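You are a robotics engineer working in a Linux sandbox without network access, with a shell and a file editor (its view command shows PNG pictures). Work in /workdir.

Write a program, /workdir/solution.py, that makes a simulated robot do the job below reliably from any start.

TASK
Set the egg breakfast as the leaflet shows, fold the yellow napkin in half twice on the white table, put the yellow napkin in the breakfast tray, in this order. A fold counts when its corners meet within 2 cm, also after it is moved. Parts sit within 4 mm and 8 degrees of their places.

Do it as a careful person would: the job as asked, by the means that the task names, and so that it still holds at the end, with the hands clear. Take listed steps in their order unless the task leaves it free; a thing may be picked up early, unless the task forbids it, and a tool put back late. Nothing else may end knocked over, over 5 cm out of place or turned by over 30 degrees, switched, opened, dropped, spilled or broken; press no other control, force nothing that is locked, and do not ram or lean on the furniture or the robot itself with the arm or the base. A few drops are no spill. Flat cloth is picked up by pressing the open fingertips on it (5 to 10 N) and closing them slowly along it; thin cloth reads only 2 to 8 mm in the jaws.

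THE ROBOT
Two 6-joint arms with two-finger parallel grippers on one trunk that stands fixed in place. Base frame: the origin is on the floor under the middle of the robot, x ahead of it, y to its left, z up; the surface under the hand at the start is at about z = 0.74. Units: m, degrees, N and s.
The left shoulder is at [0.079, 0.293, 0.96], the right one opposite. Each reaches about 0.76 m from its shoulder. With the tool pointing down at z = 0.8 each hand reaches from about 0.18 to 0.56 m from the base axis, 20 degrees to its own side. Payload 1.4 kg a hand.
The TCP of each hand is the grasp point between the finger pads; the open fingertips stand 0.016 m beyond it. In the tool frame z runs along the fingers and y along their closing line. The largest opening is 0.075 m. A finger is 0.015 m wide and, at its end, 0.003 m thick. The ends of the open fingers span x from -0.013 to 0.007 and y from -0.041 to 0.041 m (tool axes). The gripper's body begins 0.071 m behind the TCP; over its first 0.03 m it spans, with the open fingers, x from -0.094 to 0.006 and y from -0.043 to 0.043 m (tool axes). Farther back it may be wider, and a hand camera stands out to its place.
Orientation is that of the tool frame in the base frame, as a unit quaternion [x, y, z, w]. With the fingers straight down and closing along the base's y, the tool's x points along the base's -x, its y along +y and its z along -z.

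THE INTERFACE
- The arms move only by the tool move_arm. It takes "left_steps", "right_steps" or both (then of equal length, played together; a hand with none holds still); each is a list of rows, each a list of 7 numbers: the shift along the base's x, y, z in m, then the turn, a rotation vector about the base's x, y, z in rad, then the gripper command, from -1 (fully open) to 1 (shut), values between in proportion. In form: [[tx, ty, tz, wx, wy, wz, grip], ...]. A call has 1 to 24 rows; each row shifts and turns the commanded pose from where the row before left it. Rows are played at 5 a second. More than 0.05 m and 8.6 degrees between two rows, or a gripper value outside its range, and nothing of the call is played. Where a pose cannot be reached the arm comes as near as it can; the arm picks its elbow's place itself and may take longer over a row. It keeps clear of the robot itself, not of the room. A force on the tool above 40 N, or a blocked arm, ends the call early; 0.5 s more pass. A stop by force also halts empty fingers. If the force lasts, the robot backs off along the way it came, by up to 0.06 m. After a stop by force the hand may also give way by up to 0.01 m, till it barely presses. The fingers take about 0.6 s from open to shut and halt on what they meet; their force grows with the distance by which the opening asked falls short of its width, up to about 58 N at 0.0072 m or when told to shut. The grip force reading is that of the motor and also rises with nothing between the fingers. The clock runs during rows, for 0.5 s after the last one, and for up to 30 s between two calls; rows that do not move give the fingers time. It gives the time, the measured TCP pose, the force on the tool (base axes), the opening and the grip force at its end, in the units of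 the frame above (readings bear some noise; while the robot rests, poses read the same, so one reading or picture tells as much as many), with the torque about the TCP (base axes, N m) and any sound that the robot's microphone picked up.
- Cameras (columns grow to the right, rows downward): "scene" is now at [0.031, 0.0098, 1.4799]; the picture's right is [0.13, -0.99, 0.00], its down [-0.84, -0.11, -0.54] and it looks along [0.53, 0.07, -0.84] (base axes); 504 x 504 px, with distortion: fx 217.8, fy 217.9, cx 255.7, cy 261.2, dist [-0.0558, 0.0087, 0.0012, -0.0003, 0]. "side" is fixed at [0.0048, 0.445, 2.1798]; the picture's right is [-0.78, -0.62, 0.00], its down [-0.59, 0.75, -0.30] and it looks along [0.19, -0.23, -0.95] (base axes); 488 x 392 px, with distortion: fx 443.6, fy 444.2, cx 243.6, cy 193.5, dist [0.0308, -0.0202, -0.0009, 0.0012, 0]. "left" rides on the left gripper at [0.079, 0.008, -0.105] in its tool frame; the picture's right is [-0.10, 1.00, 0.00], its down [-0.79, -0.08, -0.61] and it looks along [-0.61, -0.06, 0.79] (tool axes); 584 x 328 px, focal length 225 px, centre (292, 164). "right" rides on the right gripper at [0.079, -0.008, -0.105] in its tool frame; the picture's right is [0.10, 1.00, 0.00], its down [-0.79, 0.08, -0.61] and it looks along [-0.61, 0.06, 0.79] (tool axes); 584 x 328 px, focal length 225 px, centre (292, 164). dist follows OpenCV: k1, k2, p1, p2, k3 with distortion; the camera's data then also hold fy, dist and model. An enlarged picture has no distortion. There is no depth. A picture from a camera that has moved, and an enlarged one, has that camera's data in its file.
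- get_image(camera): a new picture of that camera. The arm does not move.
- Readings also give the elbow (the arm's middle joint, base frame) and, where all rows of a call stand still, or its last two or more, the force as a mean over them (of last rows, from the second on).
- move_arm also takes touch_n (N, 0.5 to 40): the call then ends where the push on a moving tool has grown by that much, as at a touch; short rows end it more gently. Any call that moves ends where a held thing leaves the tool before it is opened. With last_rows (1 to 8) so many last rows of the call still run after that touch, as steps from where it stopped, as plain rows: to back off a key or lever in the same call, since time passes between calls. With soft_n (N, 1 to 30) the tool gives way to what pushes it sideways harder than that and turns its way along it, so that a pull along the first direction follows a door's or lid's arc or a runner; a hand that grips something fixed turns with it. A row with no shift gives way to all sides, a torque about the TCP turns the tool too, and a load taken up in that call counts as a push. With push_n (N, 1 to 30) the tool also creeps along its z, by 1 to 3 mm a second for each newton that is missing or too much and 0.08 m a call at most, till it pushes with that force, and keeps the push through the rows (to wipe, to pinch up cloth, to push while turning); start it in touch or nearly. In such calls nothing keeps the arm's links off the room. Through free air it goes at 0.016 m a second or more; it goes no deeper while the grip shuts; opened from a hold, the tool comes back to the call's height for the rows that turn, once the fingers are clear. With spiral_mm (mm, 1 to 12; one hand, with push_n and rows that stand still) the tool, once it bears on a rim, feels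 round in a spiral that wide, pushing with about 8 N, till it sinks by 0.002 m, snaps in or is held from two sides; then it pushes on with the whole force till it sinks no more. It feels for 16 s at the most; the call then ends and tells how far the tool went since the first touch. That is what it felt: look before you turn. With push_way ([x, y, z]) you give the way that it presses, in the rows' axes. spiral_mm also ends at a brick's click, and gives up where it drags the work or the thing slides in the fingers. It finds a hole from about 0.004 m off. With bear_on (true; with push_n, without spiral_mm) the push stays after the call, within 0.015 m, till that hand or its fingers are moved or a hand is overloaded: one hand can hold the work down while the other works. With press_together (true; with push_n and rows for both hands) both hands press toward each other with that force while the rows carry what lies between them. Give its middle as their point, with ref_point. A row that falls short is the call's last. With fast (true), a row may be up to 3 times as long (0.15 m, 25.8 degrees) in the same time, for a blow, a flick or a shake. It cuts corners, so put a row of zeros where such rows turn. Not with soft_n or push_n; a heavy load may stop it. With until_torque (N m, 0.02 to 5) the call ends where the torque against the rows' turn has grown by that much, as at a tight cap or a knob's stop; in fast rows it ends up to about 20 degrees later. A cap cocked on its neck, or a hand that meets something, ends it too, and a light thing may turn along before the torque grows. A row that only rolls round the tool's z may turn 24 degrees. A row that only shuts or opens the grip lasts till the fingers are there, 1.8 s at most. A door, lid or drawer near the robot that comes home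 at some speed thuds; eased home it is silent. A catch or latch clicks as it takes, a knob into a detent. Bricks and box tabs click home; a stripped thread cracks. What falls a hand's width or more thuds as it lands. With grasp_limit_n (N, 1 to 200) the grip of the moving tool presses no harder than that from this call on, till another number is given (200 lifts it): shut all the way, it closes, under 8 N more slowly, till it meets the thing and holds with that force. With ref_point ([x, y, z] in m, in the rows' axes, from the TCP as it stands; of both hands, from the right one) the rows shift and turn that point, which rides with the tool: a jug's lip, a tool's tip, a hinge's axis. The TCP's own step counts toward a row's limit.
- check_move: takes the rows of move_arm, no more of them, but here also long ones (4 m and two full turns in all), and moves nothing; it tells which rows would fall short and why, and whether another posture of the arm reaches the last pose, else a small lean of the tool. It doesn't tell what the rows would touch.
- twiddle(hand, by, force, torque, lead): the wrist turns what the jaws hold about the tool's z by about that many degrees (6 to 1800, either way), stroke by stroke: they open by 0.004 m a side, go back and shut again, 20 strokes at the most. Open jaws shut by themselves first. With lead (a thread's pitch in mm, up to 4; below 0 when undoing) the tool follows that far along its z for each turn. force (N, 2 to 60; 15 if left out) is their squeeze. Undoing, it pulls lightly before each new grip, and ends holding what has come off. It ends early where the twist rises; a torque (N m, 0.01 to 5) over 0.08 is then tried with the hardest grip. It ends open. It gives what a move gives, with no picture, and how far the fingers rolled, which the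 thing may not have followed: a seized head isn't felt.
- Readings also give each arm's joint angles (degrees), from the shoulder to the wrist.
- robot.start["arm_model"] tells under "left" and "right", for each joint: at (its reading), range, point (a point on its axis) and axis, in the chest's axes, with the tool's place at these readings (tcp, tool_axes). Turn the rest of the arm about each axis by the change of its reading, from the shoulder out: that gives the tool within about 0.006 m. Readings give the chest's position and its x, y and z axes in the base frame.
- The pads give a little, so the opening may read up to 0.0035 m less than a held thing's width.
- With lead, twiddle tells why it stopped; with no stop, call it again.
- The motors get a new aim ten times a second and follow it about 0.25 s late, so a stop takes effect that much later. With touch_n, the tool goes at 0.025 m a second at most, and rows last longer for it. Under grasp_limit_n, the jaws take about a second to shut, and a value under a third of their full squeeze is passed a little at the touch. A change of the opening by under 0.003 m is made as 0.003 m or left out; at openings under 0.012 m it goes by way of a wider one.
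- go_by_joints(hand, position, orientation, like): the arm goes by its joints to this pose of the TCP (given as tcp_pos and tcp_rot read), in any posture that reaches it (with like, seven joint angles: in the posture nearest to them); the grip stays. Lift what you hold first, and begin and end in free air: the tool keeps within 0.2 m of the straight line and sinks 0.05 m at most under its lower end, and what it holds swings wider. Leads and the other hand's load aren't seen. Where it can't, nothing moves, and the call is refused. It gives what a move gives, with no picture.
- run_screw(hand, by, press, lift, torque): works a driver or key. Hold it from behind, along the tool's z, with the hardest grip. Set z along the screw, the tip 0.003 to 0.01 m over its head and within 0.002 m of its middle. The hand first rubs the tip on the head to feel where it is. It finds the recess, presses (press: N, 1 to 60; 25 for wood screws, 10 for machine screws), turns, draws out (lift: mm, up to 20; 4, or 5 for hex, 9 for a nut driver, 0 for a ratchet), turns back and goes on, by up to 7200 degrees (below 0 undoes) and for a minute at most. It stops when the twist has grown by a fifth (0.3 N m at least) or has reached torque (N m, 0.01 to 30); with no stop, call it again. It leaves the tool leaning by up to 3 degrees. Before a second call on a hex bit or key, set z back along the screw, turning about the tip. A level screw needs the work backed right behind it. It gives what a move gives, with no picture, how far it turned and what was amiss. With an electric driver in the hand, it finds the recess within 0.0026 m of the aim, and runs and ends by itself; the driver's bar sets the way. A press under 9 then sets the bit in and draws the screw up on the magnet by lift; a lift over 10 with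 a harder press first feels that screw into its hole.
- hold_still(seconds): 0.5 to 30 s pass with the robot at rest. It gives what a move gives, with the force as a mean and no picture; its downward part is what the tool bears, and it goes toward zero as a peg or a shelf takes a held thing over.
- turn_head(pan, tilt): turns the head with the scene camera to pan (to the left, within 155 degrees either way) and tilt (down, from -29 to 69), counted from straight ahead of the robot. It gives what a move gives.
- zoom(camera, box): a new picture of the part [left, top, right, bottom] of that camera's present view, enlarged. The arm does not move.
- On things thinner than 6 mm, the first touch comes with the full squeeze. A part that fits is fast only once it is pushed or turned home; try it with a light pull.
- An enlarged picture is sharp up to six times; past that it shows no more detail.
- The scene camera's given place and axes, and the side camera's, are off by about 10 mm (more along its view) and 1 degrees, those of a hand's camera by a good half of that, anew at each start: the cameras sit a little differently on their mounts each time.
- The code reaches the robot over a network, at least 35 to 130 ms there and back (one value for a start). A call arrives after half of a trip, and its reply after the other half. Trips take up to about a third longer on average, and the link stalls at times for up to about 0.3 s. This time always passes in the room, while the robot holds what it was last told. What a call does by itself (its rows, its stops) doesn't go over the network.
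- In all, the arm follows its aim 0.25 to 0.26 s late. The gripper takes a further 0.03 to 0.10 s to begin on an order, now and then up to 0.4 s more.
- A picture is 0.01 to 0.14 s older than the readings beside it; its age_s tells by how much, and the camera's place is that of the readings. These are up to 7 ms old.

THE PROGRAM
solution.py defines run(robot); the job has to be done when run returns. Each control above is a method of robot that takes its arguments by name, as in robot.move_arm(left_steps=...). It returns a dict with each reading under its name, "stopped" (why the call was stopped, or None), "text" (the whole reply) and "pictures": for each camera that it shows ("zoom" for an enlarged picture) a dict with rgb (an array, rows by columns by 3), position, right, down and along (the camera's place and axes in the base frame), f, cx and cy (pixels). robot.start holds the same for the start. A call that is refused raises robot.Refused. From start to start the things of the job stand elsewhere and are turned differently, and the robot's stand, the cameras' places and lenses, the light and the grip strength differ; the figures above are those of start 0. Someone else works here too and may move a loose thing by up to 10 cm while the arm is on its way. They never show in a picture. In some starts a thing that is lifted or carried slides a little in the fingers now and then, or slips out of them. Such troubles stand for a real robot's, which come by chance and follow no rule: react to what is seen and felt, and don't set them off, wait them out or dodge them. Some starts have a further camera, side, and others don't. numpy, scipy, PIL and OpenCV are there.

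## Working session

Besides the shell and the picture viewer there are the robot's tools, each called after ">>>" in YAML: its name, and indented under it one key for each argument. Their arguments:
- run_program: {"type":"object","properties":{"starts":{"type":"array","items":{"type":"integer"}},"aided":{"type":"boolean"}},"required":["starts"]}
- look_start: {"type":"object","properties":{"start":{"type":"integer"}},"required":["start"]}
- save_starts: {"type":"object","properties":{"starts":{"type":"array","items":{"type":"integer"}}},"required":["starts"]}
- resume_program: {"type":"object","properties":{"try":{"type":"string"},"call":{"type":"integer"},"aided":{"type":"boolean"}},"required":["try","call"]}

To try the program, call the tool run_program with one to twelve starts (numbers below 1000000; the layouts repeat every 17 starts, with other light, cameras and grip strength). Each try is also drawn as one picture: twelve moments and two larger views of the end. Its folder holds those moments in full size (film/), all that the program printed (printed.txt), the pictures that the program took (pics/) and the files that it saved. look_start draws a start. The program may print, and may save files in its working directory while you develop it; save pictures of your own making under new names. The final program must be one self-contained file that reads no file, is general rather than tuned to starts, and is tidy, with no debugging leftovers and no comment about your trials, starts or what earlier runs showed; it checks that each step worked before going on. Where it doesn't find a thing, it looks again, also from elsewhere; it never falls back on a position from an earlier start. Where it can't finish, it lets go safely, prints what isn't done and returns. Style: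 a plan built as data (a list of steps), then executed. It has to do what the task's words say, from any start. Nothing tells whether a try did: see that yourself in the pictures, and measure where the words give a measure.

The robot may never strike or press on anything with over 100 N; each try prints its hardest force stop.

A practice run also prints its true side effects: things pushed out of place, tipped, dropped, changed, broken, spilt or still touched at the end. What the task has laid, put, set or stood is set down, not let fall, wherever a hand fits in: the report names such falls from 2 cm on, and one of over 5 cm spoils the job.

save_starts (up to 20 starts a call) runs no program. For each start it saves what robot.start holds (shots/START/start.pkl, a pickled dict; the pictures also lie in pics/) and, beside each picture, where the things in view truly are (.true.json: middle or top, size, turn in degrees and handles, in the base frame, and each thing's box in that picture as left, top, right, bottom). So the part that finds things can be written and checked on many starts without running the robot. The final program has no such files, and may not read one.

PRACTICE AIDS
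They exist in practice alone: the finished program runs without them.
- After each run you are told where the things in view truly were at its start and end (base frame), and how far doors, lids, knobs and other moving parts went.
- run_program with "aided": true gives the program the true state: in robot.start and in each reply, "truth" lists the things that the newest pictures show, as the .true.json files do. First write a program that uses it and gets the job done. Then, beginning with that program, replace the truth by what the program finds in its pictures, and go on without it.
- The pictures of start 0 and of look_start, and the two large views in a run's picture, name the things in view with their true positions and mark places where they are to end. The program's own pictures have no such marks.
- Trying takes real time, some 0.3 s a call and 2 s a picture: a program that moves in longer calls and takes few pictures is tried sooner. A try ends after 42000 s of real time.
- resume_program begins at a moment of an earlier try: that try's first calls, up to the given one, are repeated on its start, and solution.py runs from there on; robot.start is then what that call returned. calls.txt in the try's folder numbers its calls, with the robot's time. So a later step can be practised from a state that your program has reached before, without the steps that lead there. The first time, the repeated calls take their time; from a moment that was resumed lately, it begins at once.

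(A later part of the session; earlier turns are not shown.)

View /workdir/tmp/m1.png

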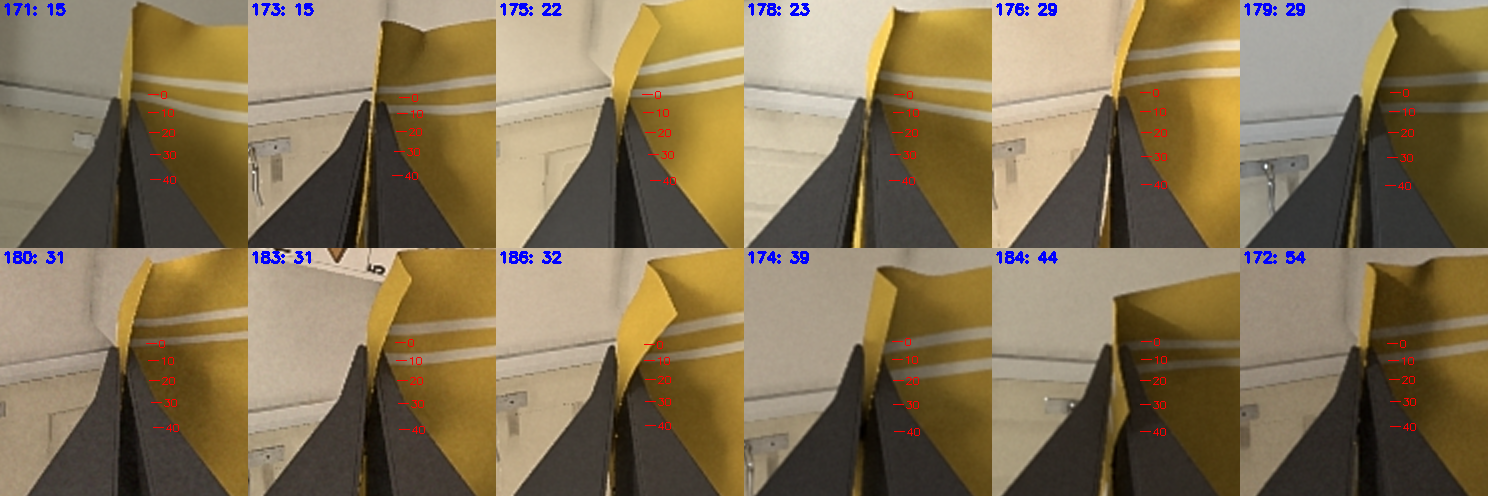

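View /workdir/tmp/m.png

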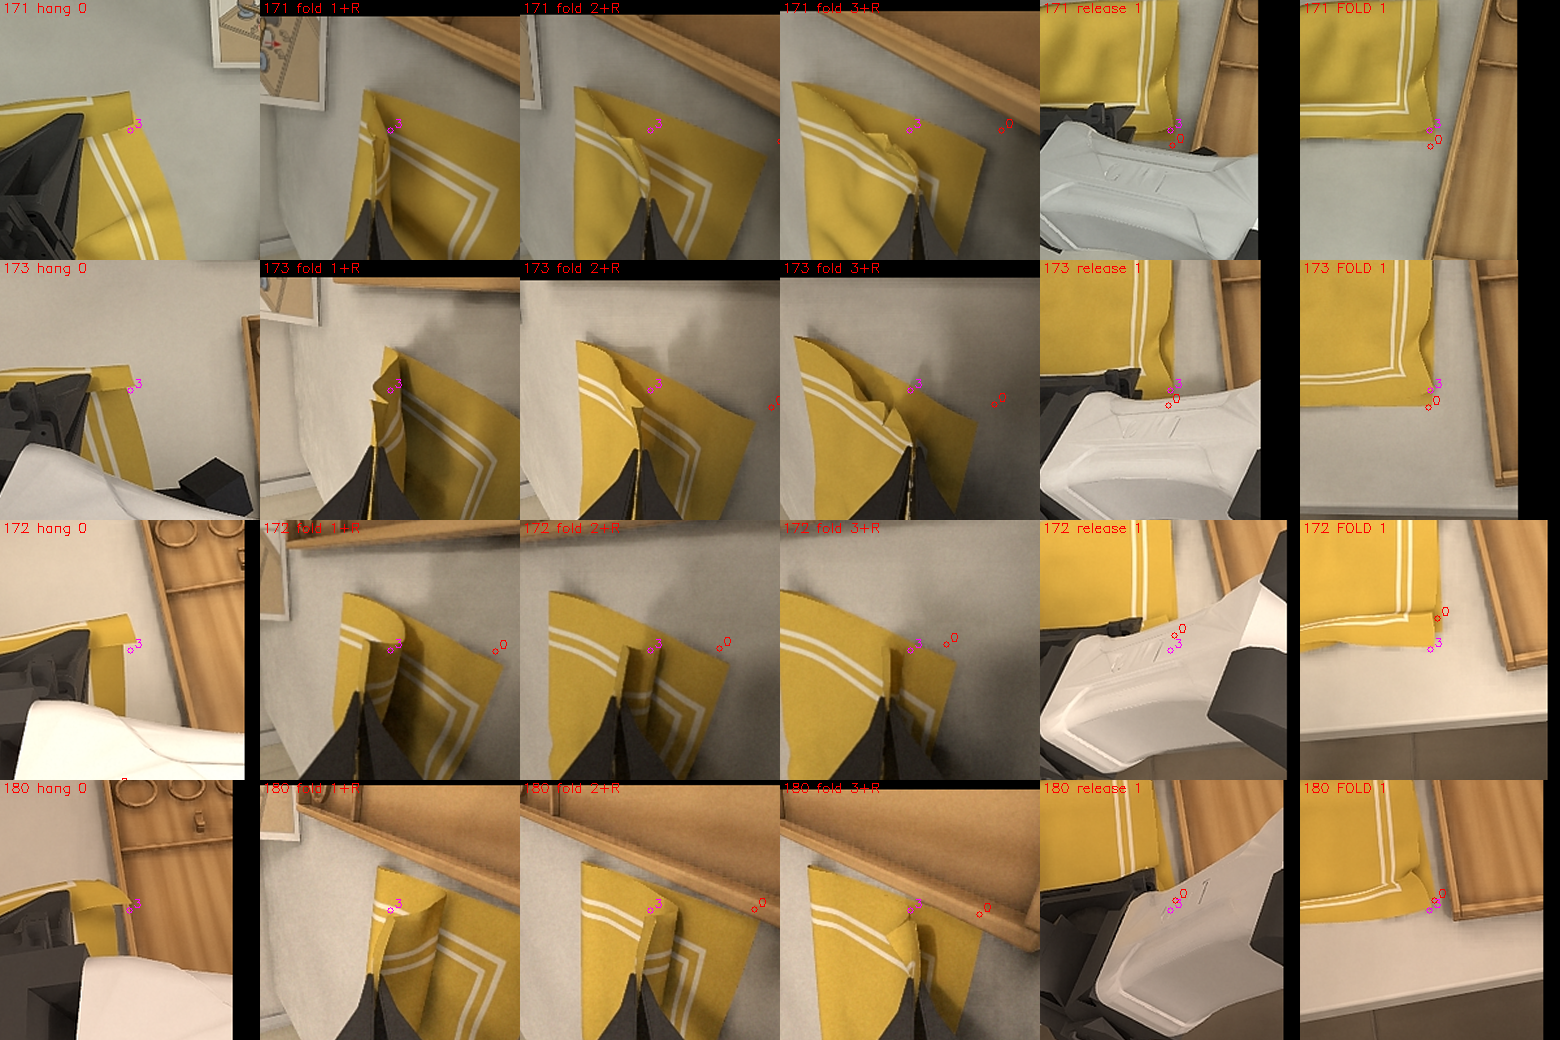

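```bash
cd /workdir && ls src && wc -l src/p*.py && cat src/p9c_folder.py
```

```text
dev.py
e1.py
e10.py
e11.py
e12.py
e13.py
e14.py
e15.py
e16.py
e17.py
e18.py
e19.py
e2.py
e20.py
e21.py
e22.py
e23.py
e24.py
e3.py
e4.py
e5.py
e6.py
e7.py
e8.py
e9.py
exp_base.py
kin.py
off.py
p1_math.py
p2_vision.py
p3_shapes.py
p4_robot.py
p5_belief.py
p6_find.py
p7_cell.py
p8_parts.py
p9a_napkin_sight.py
p9b_hands.py
p9c_folder.py
vis0.py
x_cloth.py
x_cone.py
x_f2.py
x_f3.py
x_face.py
x_flap.py
x_fold.py
x_parts.py
x_spy.py
x_two.py
   142 src/p1_math.py
   267 src/p2_vision.py
   302 src/p3_shapes.py
   274 src/p4_robot.py
   124 src/p5_belief.py
    71 src/p6_find.py
   127 src/p7_cell.py
   513 src/p8_parts.py
    80 src/p9a_napkin_sight.py
   162 src/p9b_hands.py
   524 src/p9c_folder.py
  2586 total


# ---------------------------------------------------------------- folding the napkin

def swerve(levers, paths):
    """How far the flat napkin turns as a fingertip draws it along each of some paths.

    Points are complex numbers, and the levers run from the napkin's middle to the fingertip.
    """
    turns, gyration = 0, 0.135
    for step in np.diff(paths, axis=0):
        turns = turns + (np.conj(levers * np.exp(1j * turns)) * step).imag / (gyration ** 2 + np.abs(levers) ** 2)
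    return turns


def complex_of(point):
    return point[0] + 1j * point[1]


class Bite:
    """How a corner is drawn over the table's left edge and gripped there (mm).

    These are the cloth's thickness, how far the corner juts out, and how far from the near hem the fingers take it.
    The drawing finger, which points that far below level (degrees), presses `ahead` of the near hem and `inward` along it.
    """

    def __init__(self, thickness, overhang, tail, ahead, inward, pitch=32, gain=1.0):
        self.thickness, self.overhang, self.tail = thickness * MM, overhang * MM, tail * MM
        self.ahead, self.inward, self.pitch, self.gain = ahead * MM, inward * MM, pitch, gain

    def spot(self, corner, along):
        return on_table(corner + self.ahead * np.cross(along, Z) - self.inward * along, self.thickness)


SHEET, STRIP, PACKET = Bite(2, 25, 21, 60, 52, gain=1.07), Bite(4, 26, 26, 55, 50), Bite(8, 34, 12, 48, 48, pitch=40)


class Folder:
    """Folds the napkin and lays it in the tray.

    Cloth is taken by its faces: the left hand grips what has been drawn over the table's left edge, and the right hand
    grips the hem that the left hand has raised.  Corners are counted anticlockwise from the far right one.
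    """
    SAIL = unit([0.145, 0.11, 0.275])
    DEPTH = 0.012

    def __init__(self, cell):
        self.cell, self.body, self.belief, self.hands = cell, cell.body, cell.belief, Hands(cell)
        self.left, self.right = self.body.arms
        self.width, self.length, self.yaw = 0.0, 0.0, 90 * DEG

    # ---- seeing

    def outline(self, arm=None, height=MM, around=None):
        """The napkin as a hand or, with no arm, the head sees it; the head looks to the left of the tray by default."""
        if arm:
            return Outline(self.belief.look(arm, around), self.cell.whites[arm.side], height)
        y = self.belief.tray[1, 3]
        picture = self.belief.look(None, box(0.18, 0.75, y + 0.08, y + 0.62) if around is None else around)
        for arm in self.body.arms:
            for centre, radius in zip(*arm.spheres(arm.pose, arm.gap)):
                picture.block(np.tile(centre, (3, 1)), radius * picture.scale(centre))
        return Outline(picture, self.cell.whites['scene'], height)

    def survey(self, height=MM, yaw=0.0):
        """The napkin's outline and corners, seen with the arms out of the way, and with the head turned if need be."""
        self.cell.park(*self.body.arms)
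        for pan in (None, 25, 0):
            if pan is not None:
                self.body.turn_head(pan, 57)
            with suppress(Trouble):
                outline = self.outline(None, height, None if pan is None else box(0.18, 0.8, -0.3, 0.65))
                return outline, outline.square(yaw)
        raise Trouble('the napkin is not to be seen')

    def measure(self):
        """The corners of the flat napkin, of which the tray may hide the first."""
        corners = self.survey()[1]
        corners[0] = corners[1] + corners[3] - corners[2]
        width, length = map(norm, sides(corners))
        if abs(norm(corners[2] - corners[0]) - norm(corners[3] - corners[1])) > 0.06 or min(width, length) < 0.3:
            raise Trouble('the napkin does not lie flat')
        self.width, self.length = max(self.width, width), max(self.length, length)
        return corners

    def strip(self):
        return self.folded(self.width, self.length / 2, 2 * MM)

    def packet(self):
        return self.folded(self.width / 2, self.length / 2, 3 * MM, self.yaw)

    def folded(self, width, length, height, yaw=0.0):
        """The corners of the napkin, which should have been folded to about this size."""
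        corners = self.survey(height, yaw)[1]
        if np.abs(np.linalg.norm(sides(corners), axis=1) - [width, length]).max() > 0.045:
            raise Trouble('the fold has not come out square')
        return corners

    def corner(self, arm, near, ways, reach, height=2 * MM):
        """A corner on the table as a hand or the head sees it, or where it is expected if it is hidden."""
        with suppress(Trouble):
            return on_table(self.outline(arm, height).corner(near, ways, reach))
        return near

    def jutting(self, near, along, bite):
        """The corner by the table's edge as if it didn't droop, seen from the left hand straight above the edge."""
        arm, edge = self.left, self.cell.left
        above = on_table(near) + np.array([36 - 90 * max(along[0], 0), -14, 57]) * MM
        self.cell.travel({arm: self.hands.posture(arm, above, slanted(-47, 40), (15, 25, 10))}, {arm: 0})
        outline = self.outline(arm, bite.thickness / 2)
        (x, y), close = outline.points[:, :2].T, outline.around(near, 0.07)
        hem = outline.outermost(close & (np.abs(y - min(edge, near[1]) + 13 * MM) < 9 * MM), np.cross(Z, along))
        tip = outline.outermost(close & (np.abs(x - hem[0] - 0.02) < 0.02), Y)
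        return on_table(hem + along * (tip[1] + 0.08 * max(tip[1] - edge, 0) - hem[1]) / along[1])

    def holds(self, arm):
        return 0.3 * MM < arm.gap < 14 * MM

    def insist(self, *arms):
        if not all(map(self.holds, arms)):
            raise Trouble('the napkin has slipped out')

    # ---- moving it over the table

    def free(self):
        """Draws the napkin out from under the tray if that stands on it, while the right hand lifts the tray's rim."""
        for _ in range(3):
            corners = self.measure()
            hem = corners[0] + np.linspace(0, 1, 30)[:, None] * (corners[3] - corners[0])
            gap = (np.abs(apply(inv(self.belief.tray), hem)[:, :2]) - TRAY.HALF).max(1).min()
            if gap > 3 * MM:
                return
            rim, spot = self.lift_rim(), on_table(corners.mean(0) + 0.11 * Y, SHEET.thickness)
            try:
                self.haul([spot, spot + (18 * MM - gap) * Y])
            finally:
                self.lower_rim(rim)
            self.cell.find_tray()
        raise Trouble('the tray stands on the napkin')

    def lift_rim(self):
        """Tips the tray a little by its left wall.  Returns the tool's pose for setting it down."""
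        arm, tray, opening = self.right, self.belief.tray, 35 * MM
        out = tray[:3, 0] * np.sign(tray[1, 0])
        ahead = np.cross(out, Z)
        rim = tray[:3, 3] + (TRAY.HALF[0] - TRAY.WALL / 2) * out - 0.01 * ahead + 11 * MM * Z
        T = self.hands.posture(arm, rim, pointing(heading(ahead), 20 * DEG), (5, 40, 2), [0.06 * Z], opening=opening, room=2 * MM)
        self.cell.travel({arm: shifted(T, 0.06 * Z)}, {arm: opening})
        self.body.move({arm: arm.line(shifted(T, 0.025 * Z), 0.07)}, rest=1)
        self.body.settle({arm: arm.target}, MM, 2)
        self.body.move({arm: arm.line(T, 0.05)}, rest=1)
        self.body.grip(arm, 0, 4)
        self.body.grip(arm, 0, 2)
        if abs(arm.gap - TRAY.WALL) < 6 * MM:
            tipped = nudge(np.r_[0, 0, 0, 3.6 * DEG * ahead], tray[:3, 3] - TRAY.HALF[0] * out) @ T
            self.body.move({arm: arm.line(tipped, 0.04)}, rest=2, free=False, pushes=[2 * Z])
        return T

    def lower_rim(self, T):
        arm = self.right
        self.body.move({arm: arm.line(T, 0.04)}, rest=1, free=False)
        self.body.grip(arm, 35 * MM, 3)
        self.body.move({arm: arm.line(shifted(T, 0.06 * Z), 0.07)}, free=False)
        self.cell.park(*self.body.arms)

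    def haul(self, points):
        wish = pointing(heading(points[len(points) // 2] - self.left.base))
        self.hands.drag(self.left, points, wish, (25, 15, 60), 7)

    @property
    def nearest(self):
        """How near to the robot the left hand can grip at the table's edge."""
        return 0.345 if self.cell.left < 0.388 else 0.325

    def bring(self):
        """Draws the flat napkin to where both hands can take its near hem.  Returns its corners."""
        for attempt in range(4):
            corners = self.measure()
            spot = complex_of(SHEET.spot(corners[2], unit(sides(corners)[0])))
            path = spot + np.linspace(0, 1j, 12) * (self.cell.left + SHEET.overhang - corners[2, 1]) / SHEET.gain
            later = path[-1] + (complex_of(corners.T) - spot) * np.exp(1j * swerve(spot - complex_of(corners.mean(0)), path))
            misses = [(self.nearest - later[2].real) / (6 * MM), (0.316 - later[3].real) / (6 * MM), (later[2].real - 0.38) / 0.02,
                      abs(np.angle(later[1] - later[2]) + 3 * DEG) / (7 * DEG)]
            course = self.course(corners)
            if max(misses) < 1 + 0.8 * attempt or norm(course[-1] - course[0]) < 8 * MM:
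                return corners
            self.haul(course)
        raise Trouble('the napkin cannot be brought within reach')

    def course(self, corners):
        """The fingertip's way that brings the flat napkin beside the table's edge, and turns it square as it trails."""
        corner, left, far = map(complex_of, (corners[2], *sides(corners)))
        u, v, bulge = (grid.ravel() for grid in np.meshgrid(*[np.linspace(0.1, 0.9, 12)] * 2, np.linspace(-0.16, 0.16, 5)))
        spots, levers = corner - u * left + v * far, (0.5 - u) * left + (v - 0.5) * far
        goal = np.clip(corner.real, self.nearest, 0.36) + 1j * (self.cell.left - 0.02)
        shares, turns = np.linspace(0, 1, 25)[:, None], 4 * DEG - np.angle(far)
        for _ in range(2):
            ways = goal + (spots - corner) * np.exp(1j * turns) - spots
            paths = spots + shares * ways * (1 + 4j * bulge * (1 - shares))
            turns = swerve(levers, paths)
        lacks = [np.abs(turns + np.angle(far) - 4 * DEG) / (4 * DEG), np.abs(bulge) / 0.12,
                 (paths.imag.max(0) - self.cell.left + 0.023) / 0.002, (max(self.cell.near + 0.03, 0.265) - paths.real.min(0)) / 0.005,
                 (0.07 - (np.conj(levers) * ways).real / np.abs(ways)) / 0.05,
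                 (np.abs(paths - complex_of(self.left.base)).max(0) - 0.5) / 0.04]
        best = paths[::4, (np.maximum(lacks, 0) ** 2).sum(0).argmin()]
        return [np.array([point.real, point.imag, TABLE + SHEET.thickness]) for point in best]

    # ---- taking it at the table's edge

    def by_edge(self, x):
        """Gives the open left hand's pose at the table's edge, for a height of the lower fingertip and a share of the way out."""
        point, out = np.array([x, self.cell.left + 9 * MM, TABLE + 6 * MM]), np.array([-0.03, 0.05, 0])
        R = self.hands.posture(self.left, point, slanted(-47, 27), (15, 25, 10), [out - 0.015 * Z, out + 0.06 * Z], opening=OPEN)[:3, :3]
        return lambda height, share=0.0: opened(held_at(on_table(point + share * out, height), R, END), OPEN)

    def reach_under(self, at, height):
        """Brings the open left hand down beside the table, and near to its edge."""
        arm = self.left
        self.cell.travel({arm: at(0.03, 1)}, {arm: OPEN})
        self.body.move(through({arm: [arm.target, at(height, 1), at(height, 0.4)]}, 0.08), rest=1)
        self.body.settle({arm: arm.target}, 2 * MM, 1)

    def find_edges(self):
        """Sees where the table ends beside the napkin, and has the left hand feel exactly where that is."""
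        outline, corners = self.survey()
        start, white = on_table(corners[2] + 0.02 * X - 0.02 * Y), self.cell.whites['scene']
        self.cell.left = table_edge(outline.picture, white, start, Y, 0.35 * X)
        self.cell.near = -table_edge(outline.picture, white, start, -X, -0.35 * Y)
        self.cell.backdrop.pose[0, 3] = max(self.cell.backdrop.pose[0, 3], corners[:, 0].max() + 0.02)
        arm, at = self.left, self.by_edge(self.nearest + 0.035)
        self.reach_under(at, -0.02)
        spot = self.hands.touch(arm, at(-0.02), Y, self.cell.left, 3, 8 * MM)
        felt = apply(arm.pose, spot)[1]
        self.cell.left = np.clip(self.cell.left, felt - 7 * MM, felt + 7 * MM)
        self.belief.feel(arm, spot, Y, self.cell.left)
        self.body.move(through({arm: [arm.pose, at(-0.02, 1), at(0.03, 1)]}, 0.08), free=False)

    def present(self, corner, along, bite):
        """Draws the cloth until a corner juts over the table's edge, and returns where that corner is.

        The near hem runs `along` to the corner.
        """
        for attempt in range(5):
            lack = self.cell.left + bite.overhang - corner[1]
            if abs(lack) > (4 + attempt) * MM:
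                spot = bite.spot(corner, along)
                points = [spot, spot + lack / bite.gain * Y]
                corner = corner + bite.gain * self.hands.drag(self.left, points, slanted(-48, bite.pitch), (15, 25, 10), 4.5)
            elif attempt:
                return corner
            corner = self.jutting(corner, along, bite)
        raise Trouble("the napkin cannot be drawn over the table's edge")

    def grip(self, corner, bite):
        """Raises the lower finger under the jutting cloth, and shuts the upper one on it.  Tells whether that holds it."""
        arm, at, low = self.left, self.by_edge(corner[0] + bite.tail), -bite.overhang - 8 * MM
        self.reach_under(at, low)
        for gap in np.array([5, 10, 15]) * MM:
            under = against(at(low), OPEN, Y, self.cell.left + gap)
            up = shifted(under, (6 * MM - low) * Z)
            self.body.move({arm: arm.line(under, 0.05) + [under] + arm.line(up, 0.05, under)}, rest=1, free=False)
            if up[2, 3] - arm.pose[2, 3] < 14 * MM:
                openings, shut = np.linspace(OPEN, 0, 7), opened(shifted(up, 2 * MM * Z), -OPEN)
                self.body.move({arm: [opened(shut, opening) for opening in openings[1:]]}, {arm: openings}, rest=3, free=False)
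                if self.holds(arm):
                    return True
                break
        self.body.grip(arm, 0.05, 2)
        self.hands.draw({arm: [0.03 * Y, 0.045 * Y + 0.08 * Z]})
        return False

    def take(self, find, bite):
        """Takes the cloth with the left hand by the third of the corners that `find` gives.  Returns where they all lay then."""
        for _ in range(3):
            corners = on_table(find())
            with suppress(Trouble):
                corner = self.present(corners[2], unit(corners[2] - corners[3]), bite)
                if self.grip(corner, bite):
                    return corners + corner - corners[2]
        raise Trouble('the napkin cannot be gripped')

    # ---- the first fold

    def fold_once(self):
        """Hangs the napkin from its near corners, lays its free half out towards the robot, and brings the held half back on it."""
        corner, other = self.take(self.bring, SHEET)[2:]
        other = self.corner(None, other, (-X, -Y), 0.08)
        along, hold = unit(corner - other), flat(fingertips(self.left.pose) - corner)
        insets, tail = {self.left: -hold @ along}, hold @ np.cross(along, Z)
        self.raise_hem(other, insets[self.left])
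        insets[self.right] = self.straddle(other)
        Drape(self, insets, tail).fold()
        self.smooth(on_table(self.strip()[3], STRIP.thickness / 2), unit(X + Y))

    def raise_hem(self, corner, inset):
        """Lifts the left hand until the near hem rises steeply from its other corner."""
        arm, start = self.left, fingertips(self.left.pose)
        way = corner + (max(self.width, self.length) - inset) * self.SAIL - start
        self.hands.glide([{arm: (start + [across, across, up] * way, slanted(-48, 27 + 28 * up), (15, 20, 25))}
                          for across, up in ((0.06, 0.25), (0.4, 0.7), (1, 1))], 0.09, rest=2)
        self.insist(arm)

    def straddle(self, corner):
        """Grips the rising hem with the right hand, and returns about how far from its corner."""
        arm, opening, wish = self.right, 0.07, slanted(heading(self.SAIL) / DEG + 3, 36, 0)
        for up in np.array([42, 58, 74]) * MM:
            self.cell.park(arm)
            corner = self.corner(None, corner, (level(-140 * DEG),), 0.06)
            point = corner + np.array([8.2, 29.5, 33]) * MM + (up - 45 * MM) * self.SAIL + self.DEPTH * wish[:, 2]
            T = self.hands.posture(arm, point, wish, (10, 10, 8), [-0.05 * wish[:, 2]], opening=opening)
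            before = shifted(T, -0.05 * T[:3, 2])
            with suppress(Trouble):
                self.cell.travel({arm: before}, {arm: opening})
                self.body.settle({arm: before}, 1.5 * MM, 2)
                self.body.move({arm: arm.line(T, 0.05)}, rest=1, free=False)
                self.body.play({arm: [arm.aim] * 6}, {arm: [0.05, 0.03, 0.015, 0]}, grasp_limit_n=200)
                if self.holds(arm):
                    return up - 5 * MM
                self.body.grip(arm, opening, 2)
                self.body.move({arm: arm.line(before, 0.06)}, free=False)
        raise Trouble("the napkin's second corner cannot be gripped")

    # ---- the second fold

    def fold_again(self):
        """Turns the strip's left end over, and lays it on the right end."""
        corner, other = self.take(self.strip, STRIP)[2:]
        arm, other = self.left, self.corner(None, other, (-X, -Y), 0.06)
        along, start = unit(corner - other), on_table(fingertips(arm.pose))
        ahead = np.cross(along, Z)
        hold = (start - corner) @ ahead * ahead - (start - corner) @ along * along
        span = norm(other + hold - start)

        def key(back, height, turned):
            point = other + hold - 5 * MM * ahead + (back - 4 * MM) * along + height * Z
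            return {arm: (point, rot((36 + 109 * turned) * DEG * ahead) @ slanted(-45, 0), (15, 20, 25))}

        def sight(reach):
            return self.corner(arm, other, (-ahead, -along), reach, 6 * MM)

        other = other + 6 * MM * ahead - 3 * MM * along
        way = [key(0.97 * span, 0.04, 0.1), key(0.78 * span, 0.115, 0.3), key(0.48 * span, 0.176, 0.55)]
        for _ in range(2):
            self.hands.glide(way + [key(0.089, 0.161, 0.68), key(0.052, 0.127, 0.8)], 0.085, rest=1)
            self.insist(arm)
            other = sight(0.04)
            self.hands.glide([key(0.024, 0.079, 0.95)], 0.07, rest=1)
            other = sight(0.035)
            self.hands.glide([key(0.008, 0.046, 1)], 0.06, rest=1)
            before, other = other, sight(0.03)
            if norm(other - before - 4 * MM * ahead) < 7 * MM:
                break
            other = other + (other - before - 4 * MM * ahead) / 2
            way = [key(0.03, 0.085, 0.95), key(0.06, 0.13, 0.8)]
        self.hands.glide([key(0.002, 0.03, 1), key(0, 0.02, 1)], 0.04, rest=1)
        out = unit(-along - 0.35 * ahead)
        self.body.play({arm: [arm.aim] * 3}, {arm: [12 * MM]})
        self.hands.draw({arm: [0.01 * out + 0.004 * Z, 0.036 * out + 0.006 * Z, 0.045 * out + 0.06 * Z]})
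        self.smooth(on_table(self.packet()[2], PACKET.thickness / 2), unit(ahead + along))

    def smooth(self, tip, inward):
        """Strokes the layers at a corner flat, from within."""
        arm = self.left
        T = self.hands.posture(arm, tip + 0.016 * inward, pointing(heading(tip - arm.base)), (12, 12, 60), [0.05 * inward + 0.06 * Z])
        self.cell.travel({arm: shifted(T, 0.05 * inward + 0.06 * Z)}, {arm: 0})
        self.body.move(through({arm: [arm.target, shifted(T, 0.045 * inward + 0.02 * Z), shifted(T, 0.007 * Z)]}, 0.06), free=False)
        self.hands.touch(arm, T, Z, tip[2], 3)
        self.body.move({arm: arm.line(shifted(arm.pose, 0.06 * Z), 0.06, arm.pose)}, free=False)

    # ---- into the tray

    def turn_packet(self):
        """Turns the packet until its loose corners point over the table's edge.  Returns its corners, those third."""
        goal = -20 * DEG
        for attempt in range(4):
            corners = self.packet()
            lack = goal - heading(corners[0] - corners[2]) - 45 * DEG
            if abs(lack) < (15 + 5 * attempt) * DEG:
                return corners
            middle, lever = on_table(corners.mean(0), PACKET.thickness), unit(corners[2] - corners[0])
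            self.hands.wheel(self.left, middle + 0.055 * lever, middle - 0.082 * lever, lack)
            self.yaw = goal
        raise Trouble('the folded napkin cannot be turned')

    def put_in_tray(self):
        """Lifts the packet by its four loose corners, and lays it on the tray's bed from the opposite corner on."""
        corners, arm, tray = self.take(self.turn_packet, PACKET), self.left, self.belief.tray
        start, way, diagonal = fingertips(arm.target), unit(corners[0] - corners[2]), np.hypot(self.width, self.length) / 2
        hang, skew = diagonal - (start - corners[2]) @ way, wrap(heading(arm.target[:3, 2]) - heading(way)) / DEG
        across = level(wrap(4 * heading(tray[:3, 0])) / 4 - 45 * DEG)
        far = apply(tray, TRAY.BED) + (diagonal / 2 - 0.004) * across

        def key(point, way, pitch=45):
            return {arm: (point, rot(heading(way) * Z) @ rot(pitch * DEG * Y) @ slanted(skew, 0), (40, 12, 15))}

        def over(back, height):
            return key(far - back * across + height * Z, across)

        self.hands.glide([key(start + out * way + up * Z, way, pitch) for out, up, pitch in
                          ((0.005, 0.04, 32), (0.04, 0.125, 42), (0.1, hang + 0.005, 45), (0.12, hang + 0.05, 45))], 0.09, rest=2)
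        self.insist(arm)
        back = next((back for back in np.arange(0.004, 0.07, 0.005) if arm.margin(held_at(
            far - back * across + (hang + 0.03) * Z, slanted(heading(far - arm.base) / DEG, 12), END)) > 6 * DEG), 0.07)
        halfway = on_table((start + 0.12 * way + far - back * across) / 2, hang + 0.055)
        self.hands.glide([key(halfway, way + across), over(back, hang + 0.03)], 0.12, rest=3)
        self.hands.glide([over(back, hang - 0.005), over(max(back + 0.025, 0.042), hang - 0.035), over(0.107, hang - 0.095),
                          over(hang - 0.049, 0.07), over(hang - 0.012, 0.034), over(hang, 0.018)], 0.06, rest=1)
        self.insist(arm)
        self.body.settle({arm: arm.target}, 4 * MM, 1)
        self.body.move({arm: [opened(arm.target, opening * MM) for opening in (4, 8, 8)]}, {arm: [18 * MM]}, free=False)
        self.hands.draw({arm: [-0.012 * across + 0.006 * Z, -0.03 * across + 0.016 * Z, -0.04 * across + 0.07 * Z]})
        self.smooth(far - (diagonal - 4 * MM) * across + PACKET.thickness / 2 * Z, across)

    def check_tray(self):
        """Looks whether the folded napkin lies within the tray's bed."""
        self.cell.park(*self.body.arms)
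        tray = self.belief.tray
        outline = self.outline(None, 0.015, apply(tray, box(-0.17, 0.17, -0.22, 0.15, 0, 0.02)))
        if np.abs(apply(inv(tray), outline.points) - TRAY.BED)[:, :2].max() > TRAY.HALF[0] + 0.015:
            raise Trouble('the napkin does not lie within the tray')

    def let_go(self):
        """Lowers what the hands still hold to the table, lets go of it and clears the hands away."""
        arms = [arm for arm in self.body.arms if arm.opening == 0 and self.holds(arm)]
        with suppress(Trouble):
            if arms:
                self.hands.draw({arm: [min(0, TABLE + 0.03 - fingertips(arm.target)[2]) * Z] for arm in arms})
                self.hands.open(arms, 0.03)
                self.hands.draw({arm: [0.06 * Z - 0.04 * arm.target[:3, 2]] for arm in arms})
        self.cell.park(*self.body.arms)


class Drape:
    """The first fold, from when both hands hold the near hem, each some way in from its corner.

    Places count from the middle of the lane's near end: `ahead` along it, and `left` across it.
    """

    def __init__(self, folder, insets, tail):
        self.folder, self.hands, self.insets = folder, folder.hands, insets
        self.arms = left, right = folder.body.arms
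        self.tails = {left: tail + 9 * MM, right: 22 * MM}
        edge, tray = folder.cell.left, apply(folder.belief.tray, TRAY.HALF[0] * np.array([X, -X]))[:, 1].max()
        self.yaw, self.back = (4 * DEG, 0.045) if edge > 0.448 else (0.0, 0.065)
        self.ahead, self.left = level(self.yaw), level(self.yaw + np.pi / 2)
        middle = np.array([0.365, np.clip(tray + folder.width / 2 + 0.02, edge - 0.208, edge - 0.19), TABLE])
        self.corners = {arm: middle + arm.sign * folder.width / 2 * self.left for arm in self.arms}
        self.hem = unit(fingertips(left.target) - fingertips(right.target))
        self.skew = np.arcsin(self.hem @ right.target[:3, 2]) / DEG + 4

    def key(self, ahead, height, pitches, landing=False):
        """Both hands that far ahead of the lower corners and above them, and pitched down by so many degrees.

        For the landing it is the corners that they hold which count.
        """
        left, right = self.arms
        wishes = {left: (rot(pitches[0] * DEG * Y) @ slanted(-48, 27), (15, 20, 25)),
                  right: (rot(pitches[1] * DEG * Y) @ slanted(self.skew, 0), (45, 6, 20))}
        return {arm: (self.corners[arm] + (ahead + landing * self.tails[arm]) * self.ahead + height * Z
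                      - arm.sign * (self.insets[arm] - (1 + 3.5 * landing) * MM) * self.left, rot(self.yaw * Z) @ wish, leeway)
                for arm, (wish, leeway) in wishes.items()}

    def hang(self, height):
        """Lifts the napkin clear of the table, keeping the hem just slack."""
        left, right = self.arms
        top = self.key(-self.back, height, (36, 25))
        starts, ends = (np.array(points) for points in ([fingertips(arm.target) for arm in self.arms], [top[arm][0] for arm in self.arms]))
        keys = []
        for share, up in ((0.12, 0.16), (0.35, 0.42), (0.6, 0.68), (0.82, 0.88)):
            hem = rot(share * between(self.hem, self.left)) @ self.hem
            middle = starts.mean(0) + [share * up, share, up] * (ends - starts).mean(0)
            half = ((1 - share) * norm(starts[0] - starts[1]) + share * norm(ends[0] - ends[1]) - 6 * MM) / 2
            ahead = unit(np.cross(hem, Z))
            frame = np.c_[ahead, hem, np.cross(ahead, hem)] @ rot((90 - 65 * share) * DEG * Y)
            keys.append({left: (middle + half * hem, blend(left.target, pose(rotation=top[left][1]), share)[:3, :3], top[left][2]),
                         right: (middle - half * hem, frame @ slanted(self.skew, 0), top[right][2])})
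        self.hands.glide(keys + [top], 0.11, rest=3)
        self.folder.insist(*self.arms)

    def see_inset(self, arm):
        """Sees how far the hanging napkin sticks out beside the fingers, on their camera's side."""
        with suppress(Trouble):
            x, y, _ = self.folder.outline(arm).in_tool(arm.pose, 12 * MM).T
            seen = x[(np.abs(y - 2 * MM) < 0.01) & (x < 0.1)].max(initial=0) - 6 * MM
            self.insets[arm] = np.clip(seen, self.insets[arm] - 0.012, self.insets[arm] + 0.012)

    def see_hem(self):
        """Sees where the lower corners have come to lie.  The right arm may hide its own."""
        left, right = self.arms
        with suppress(Trouble):
            outline = self.folder.outline(None, 2 * MM)
            self.corners[left] = on_table(outline.corner(self.corners[left], (-self.ahead, self.left), 0.07))
            self.corners[right] = on_table(outline.hem_end(self.corners[left], -self.folder.width * self.left, -self.ahead))
            self.corners[right] = on_table(outline.corner(self.corners[right], (-self.ahead, -self.left), 0.04))

    def sight(self, reach):
        """Has each hand see the corner under it."""
        for arm in self.arms:
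            self.corners[arm] = self.folder.corner(arm, self.corners[arm], (-self.ahead, arm.sign * self.left), reach, 3 * MM)

    def fold(self):
        (left, right), key, glide = self.arms, self.key, self.hands.glide
        hang = self.folder.length - 0.02
        self.hang(hang + 0.02)
        self.see_inset(right)
        glide([key(0.01 - self.back, hang - 0.005, (36, 25)), key(0.085 - self.back, hang - 0.04, (40, 25)),
               key(0.125, hang - 0.075, (40, 20)), key(0.165, 0.22, (40, 18))], 0.08)
        self.see_hem()
        glide([key(self.folder.length / 2 + 0.01, 0.177, (40, 15)), key(0.135, 0.167, (36, 15)),
               key(0.072, 0.115, (25, 20)), key(0.043, 0.07, (14, 28))], 0.07, rest=1)
        self.folder.insist(*self.arms)
        self.sight(0.04)
        glide([key(0.006, 0.043, (4, 36), True)], 0.05, rest=1)
        self.sight(0.02)
        glide([key(0, 0.024, (0, 40), True), key(0, 0.015, (0, 40), True)], 0.04, rest=1)
        self.release()

    def release(self):
        """Draws the fingers out from the corners."""
        left, right = self.arms
        for arm, up in ((right, 0.014), (left, 0.008)):
            self.hands.open([arm], 18 * MM)
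            out = -unit(flat(arm.target[:3, 2]))
            self.hands.draw({arm: [0.034 * out + up * Z, 0.042 * out + 0.06 * Z]})
```

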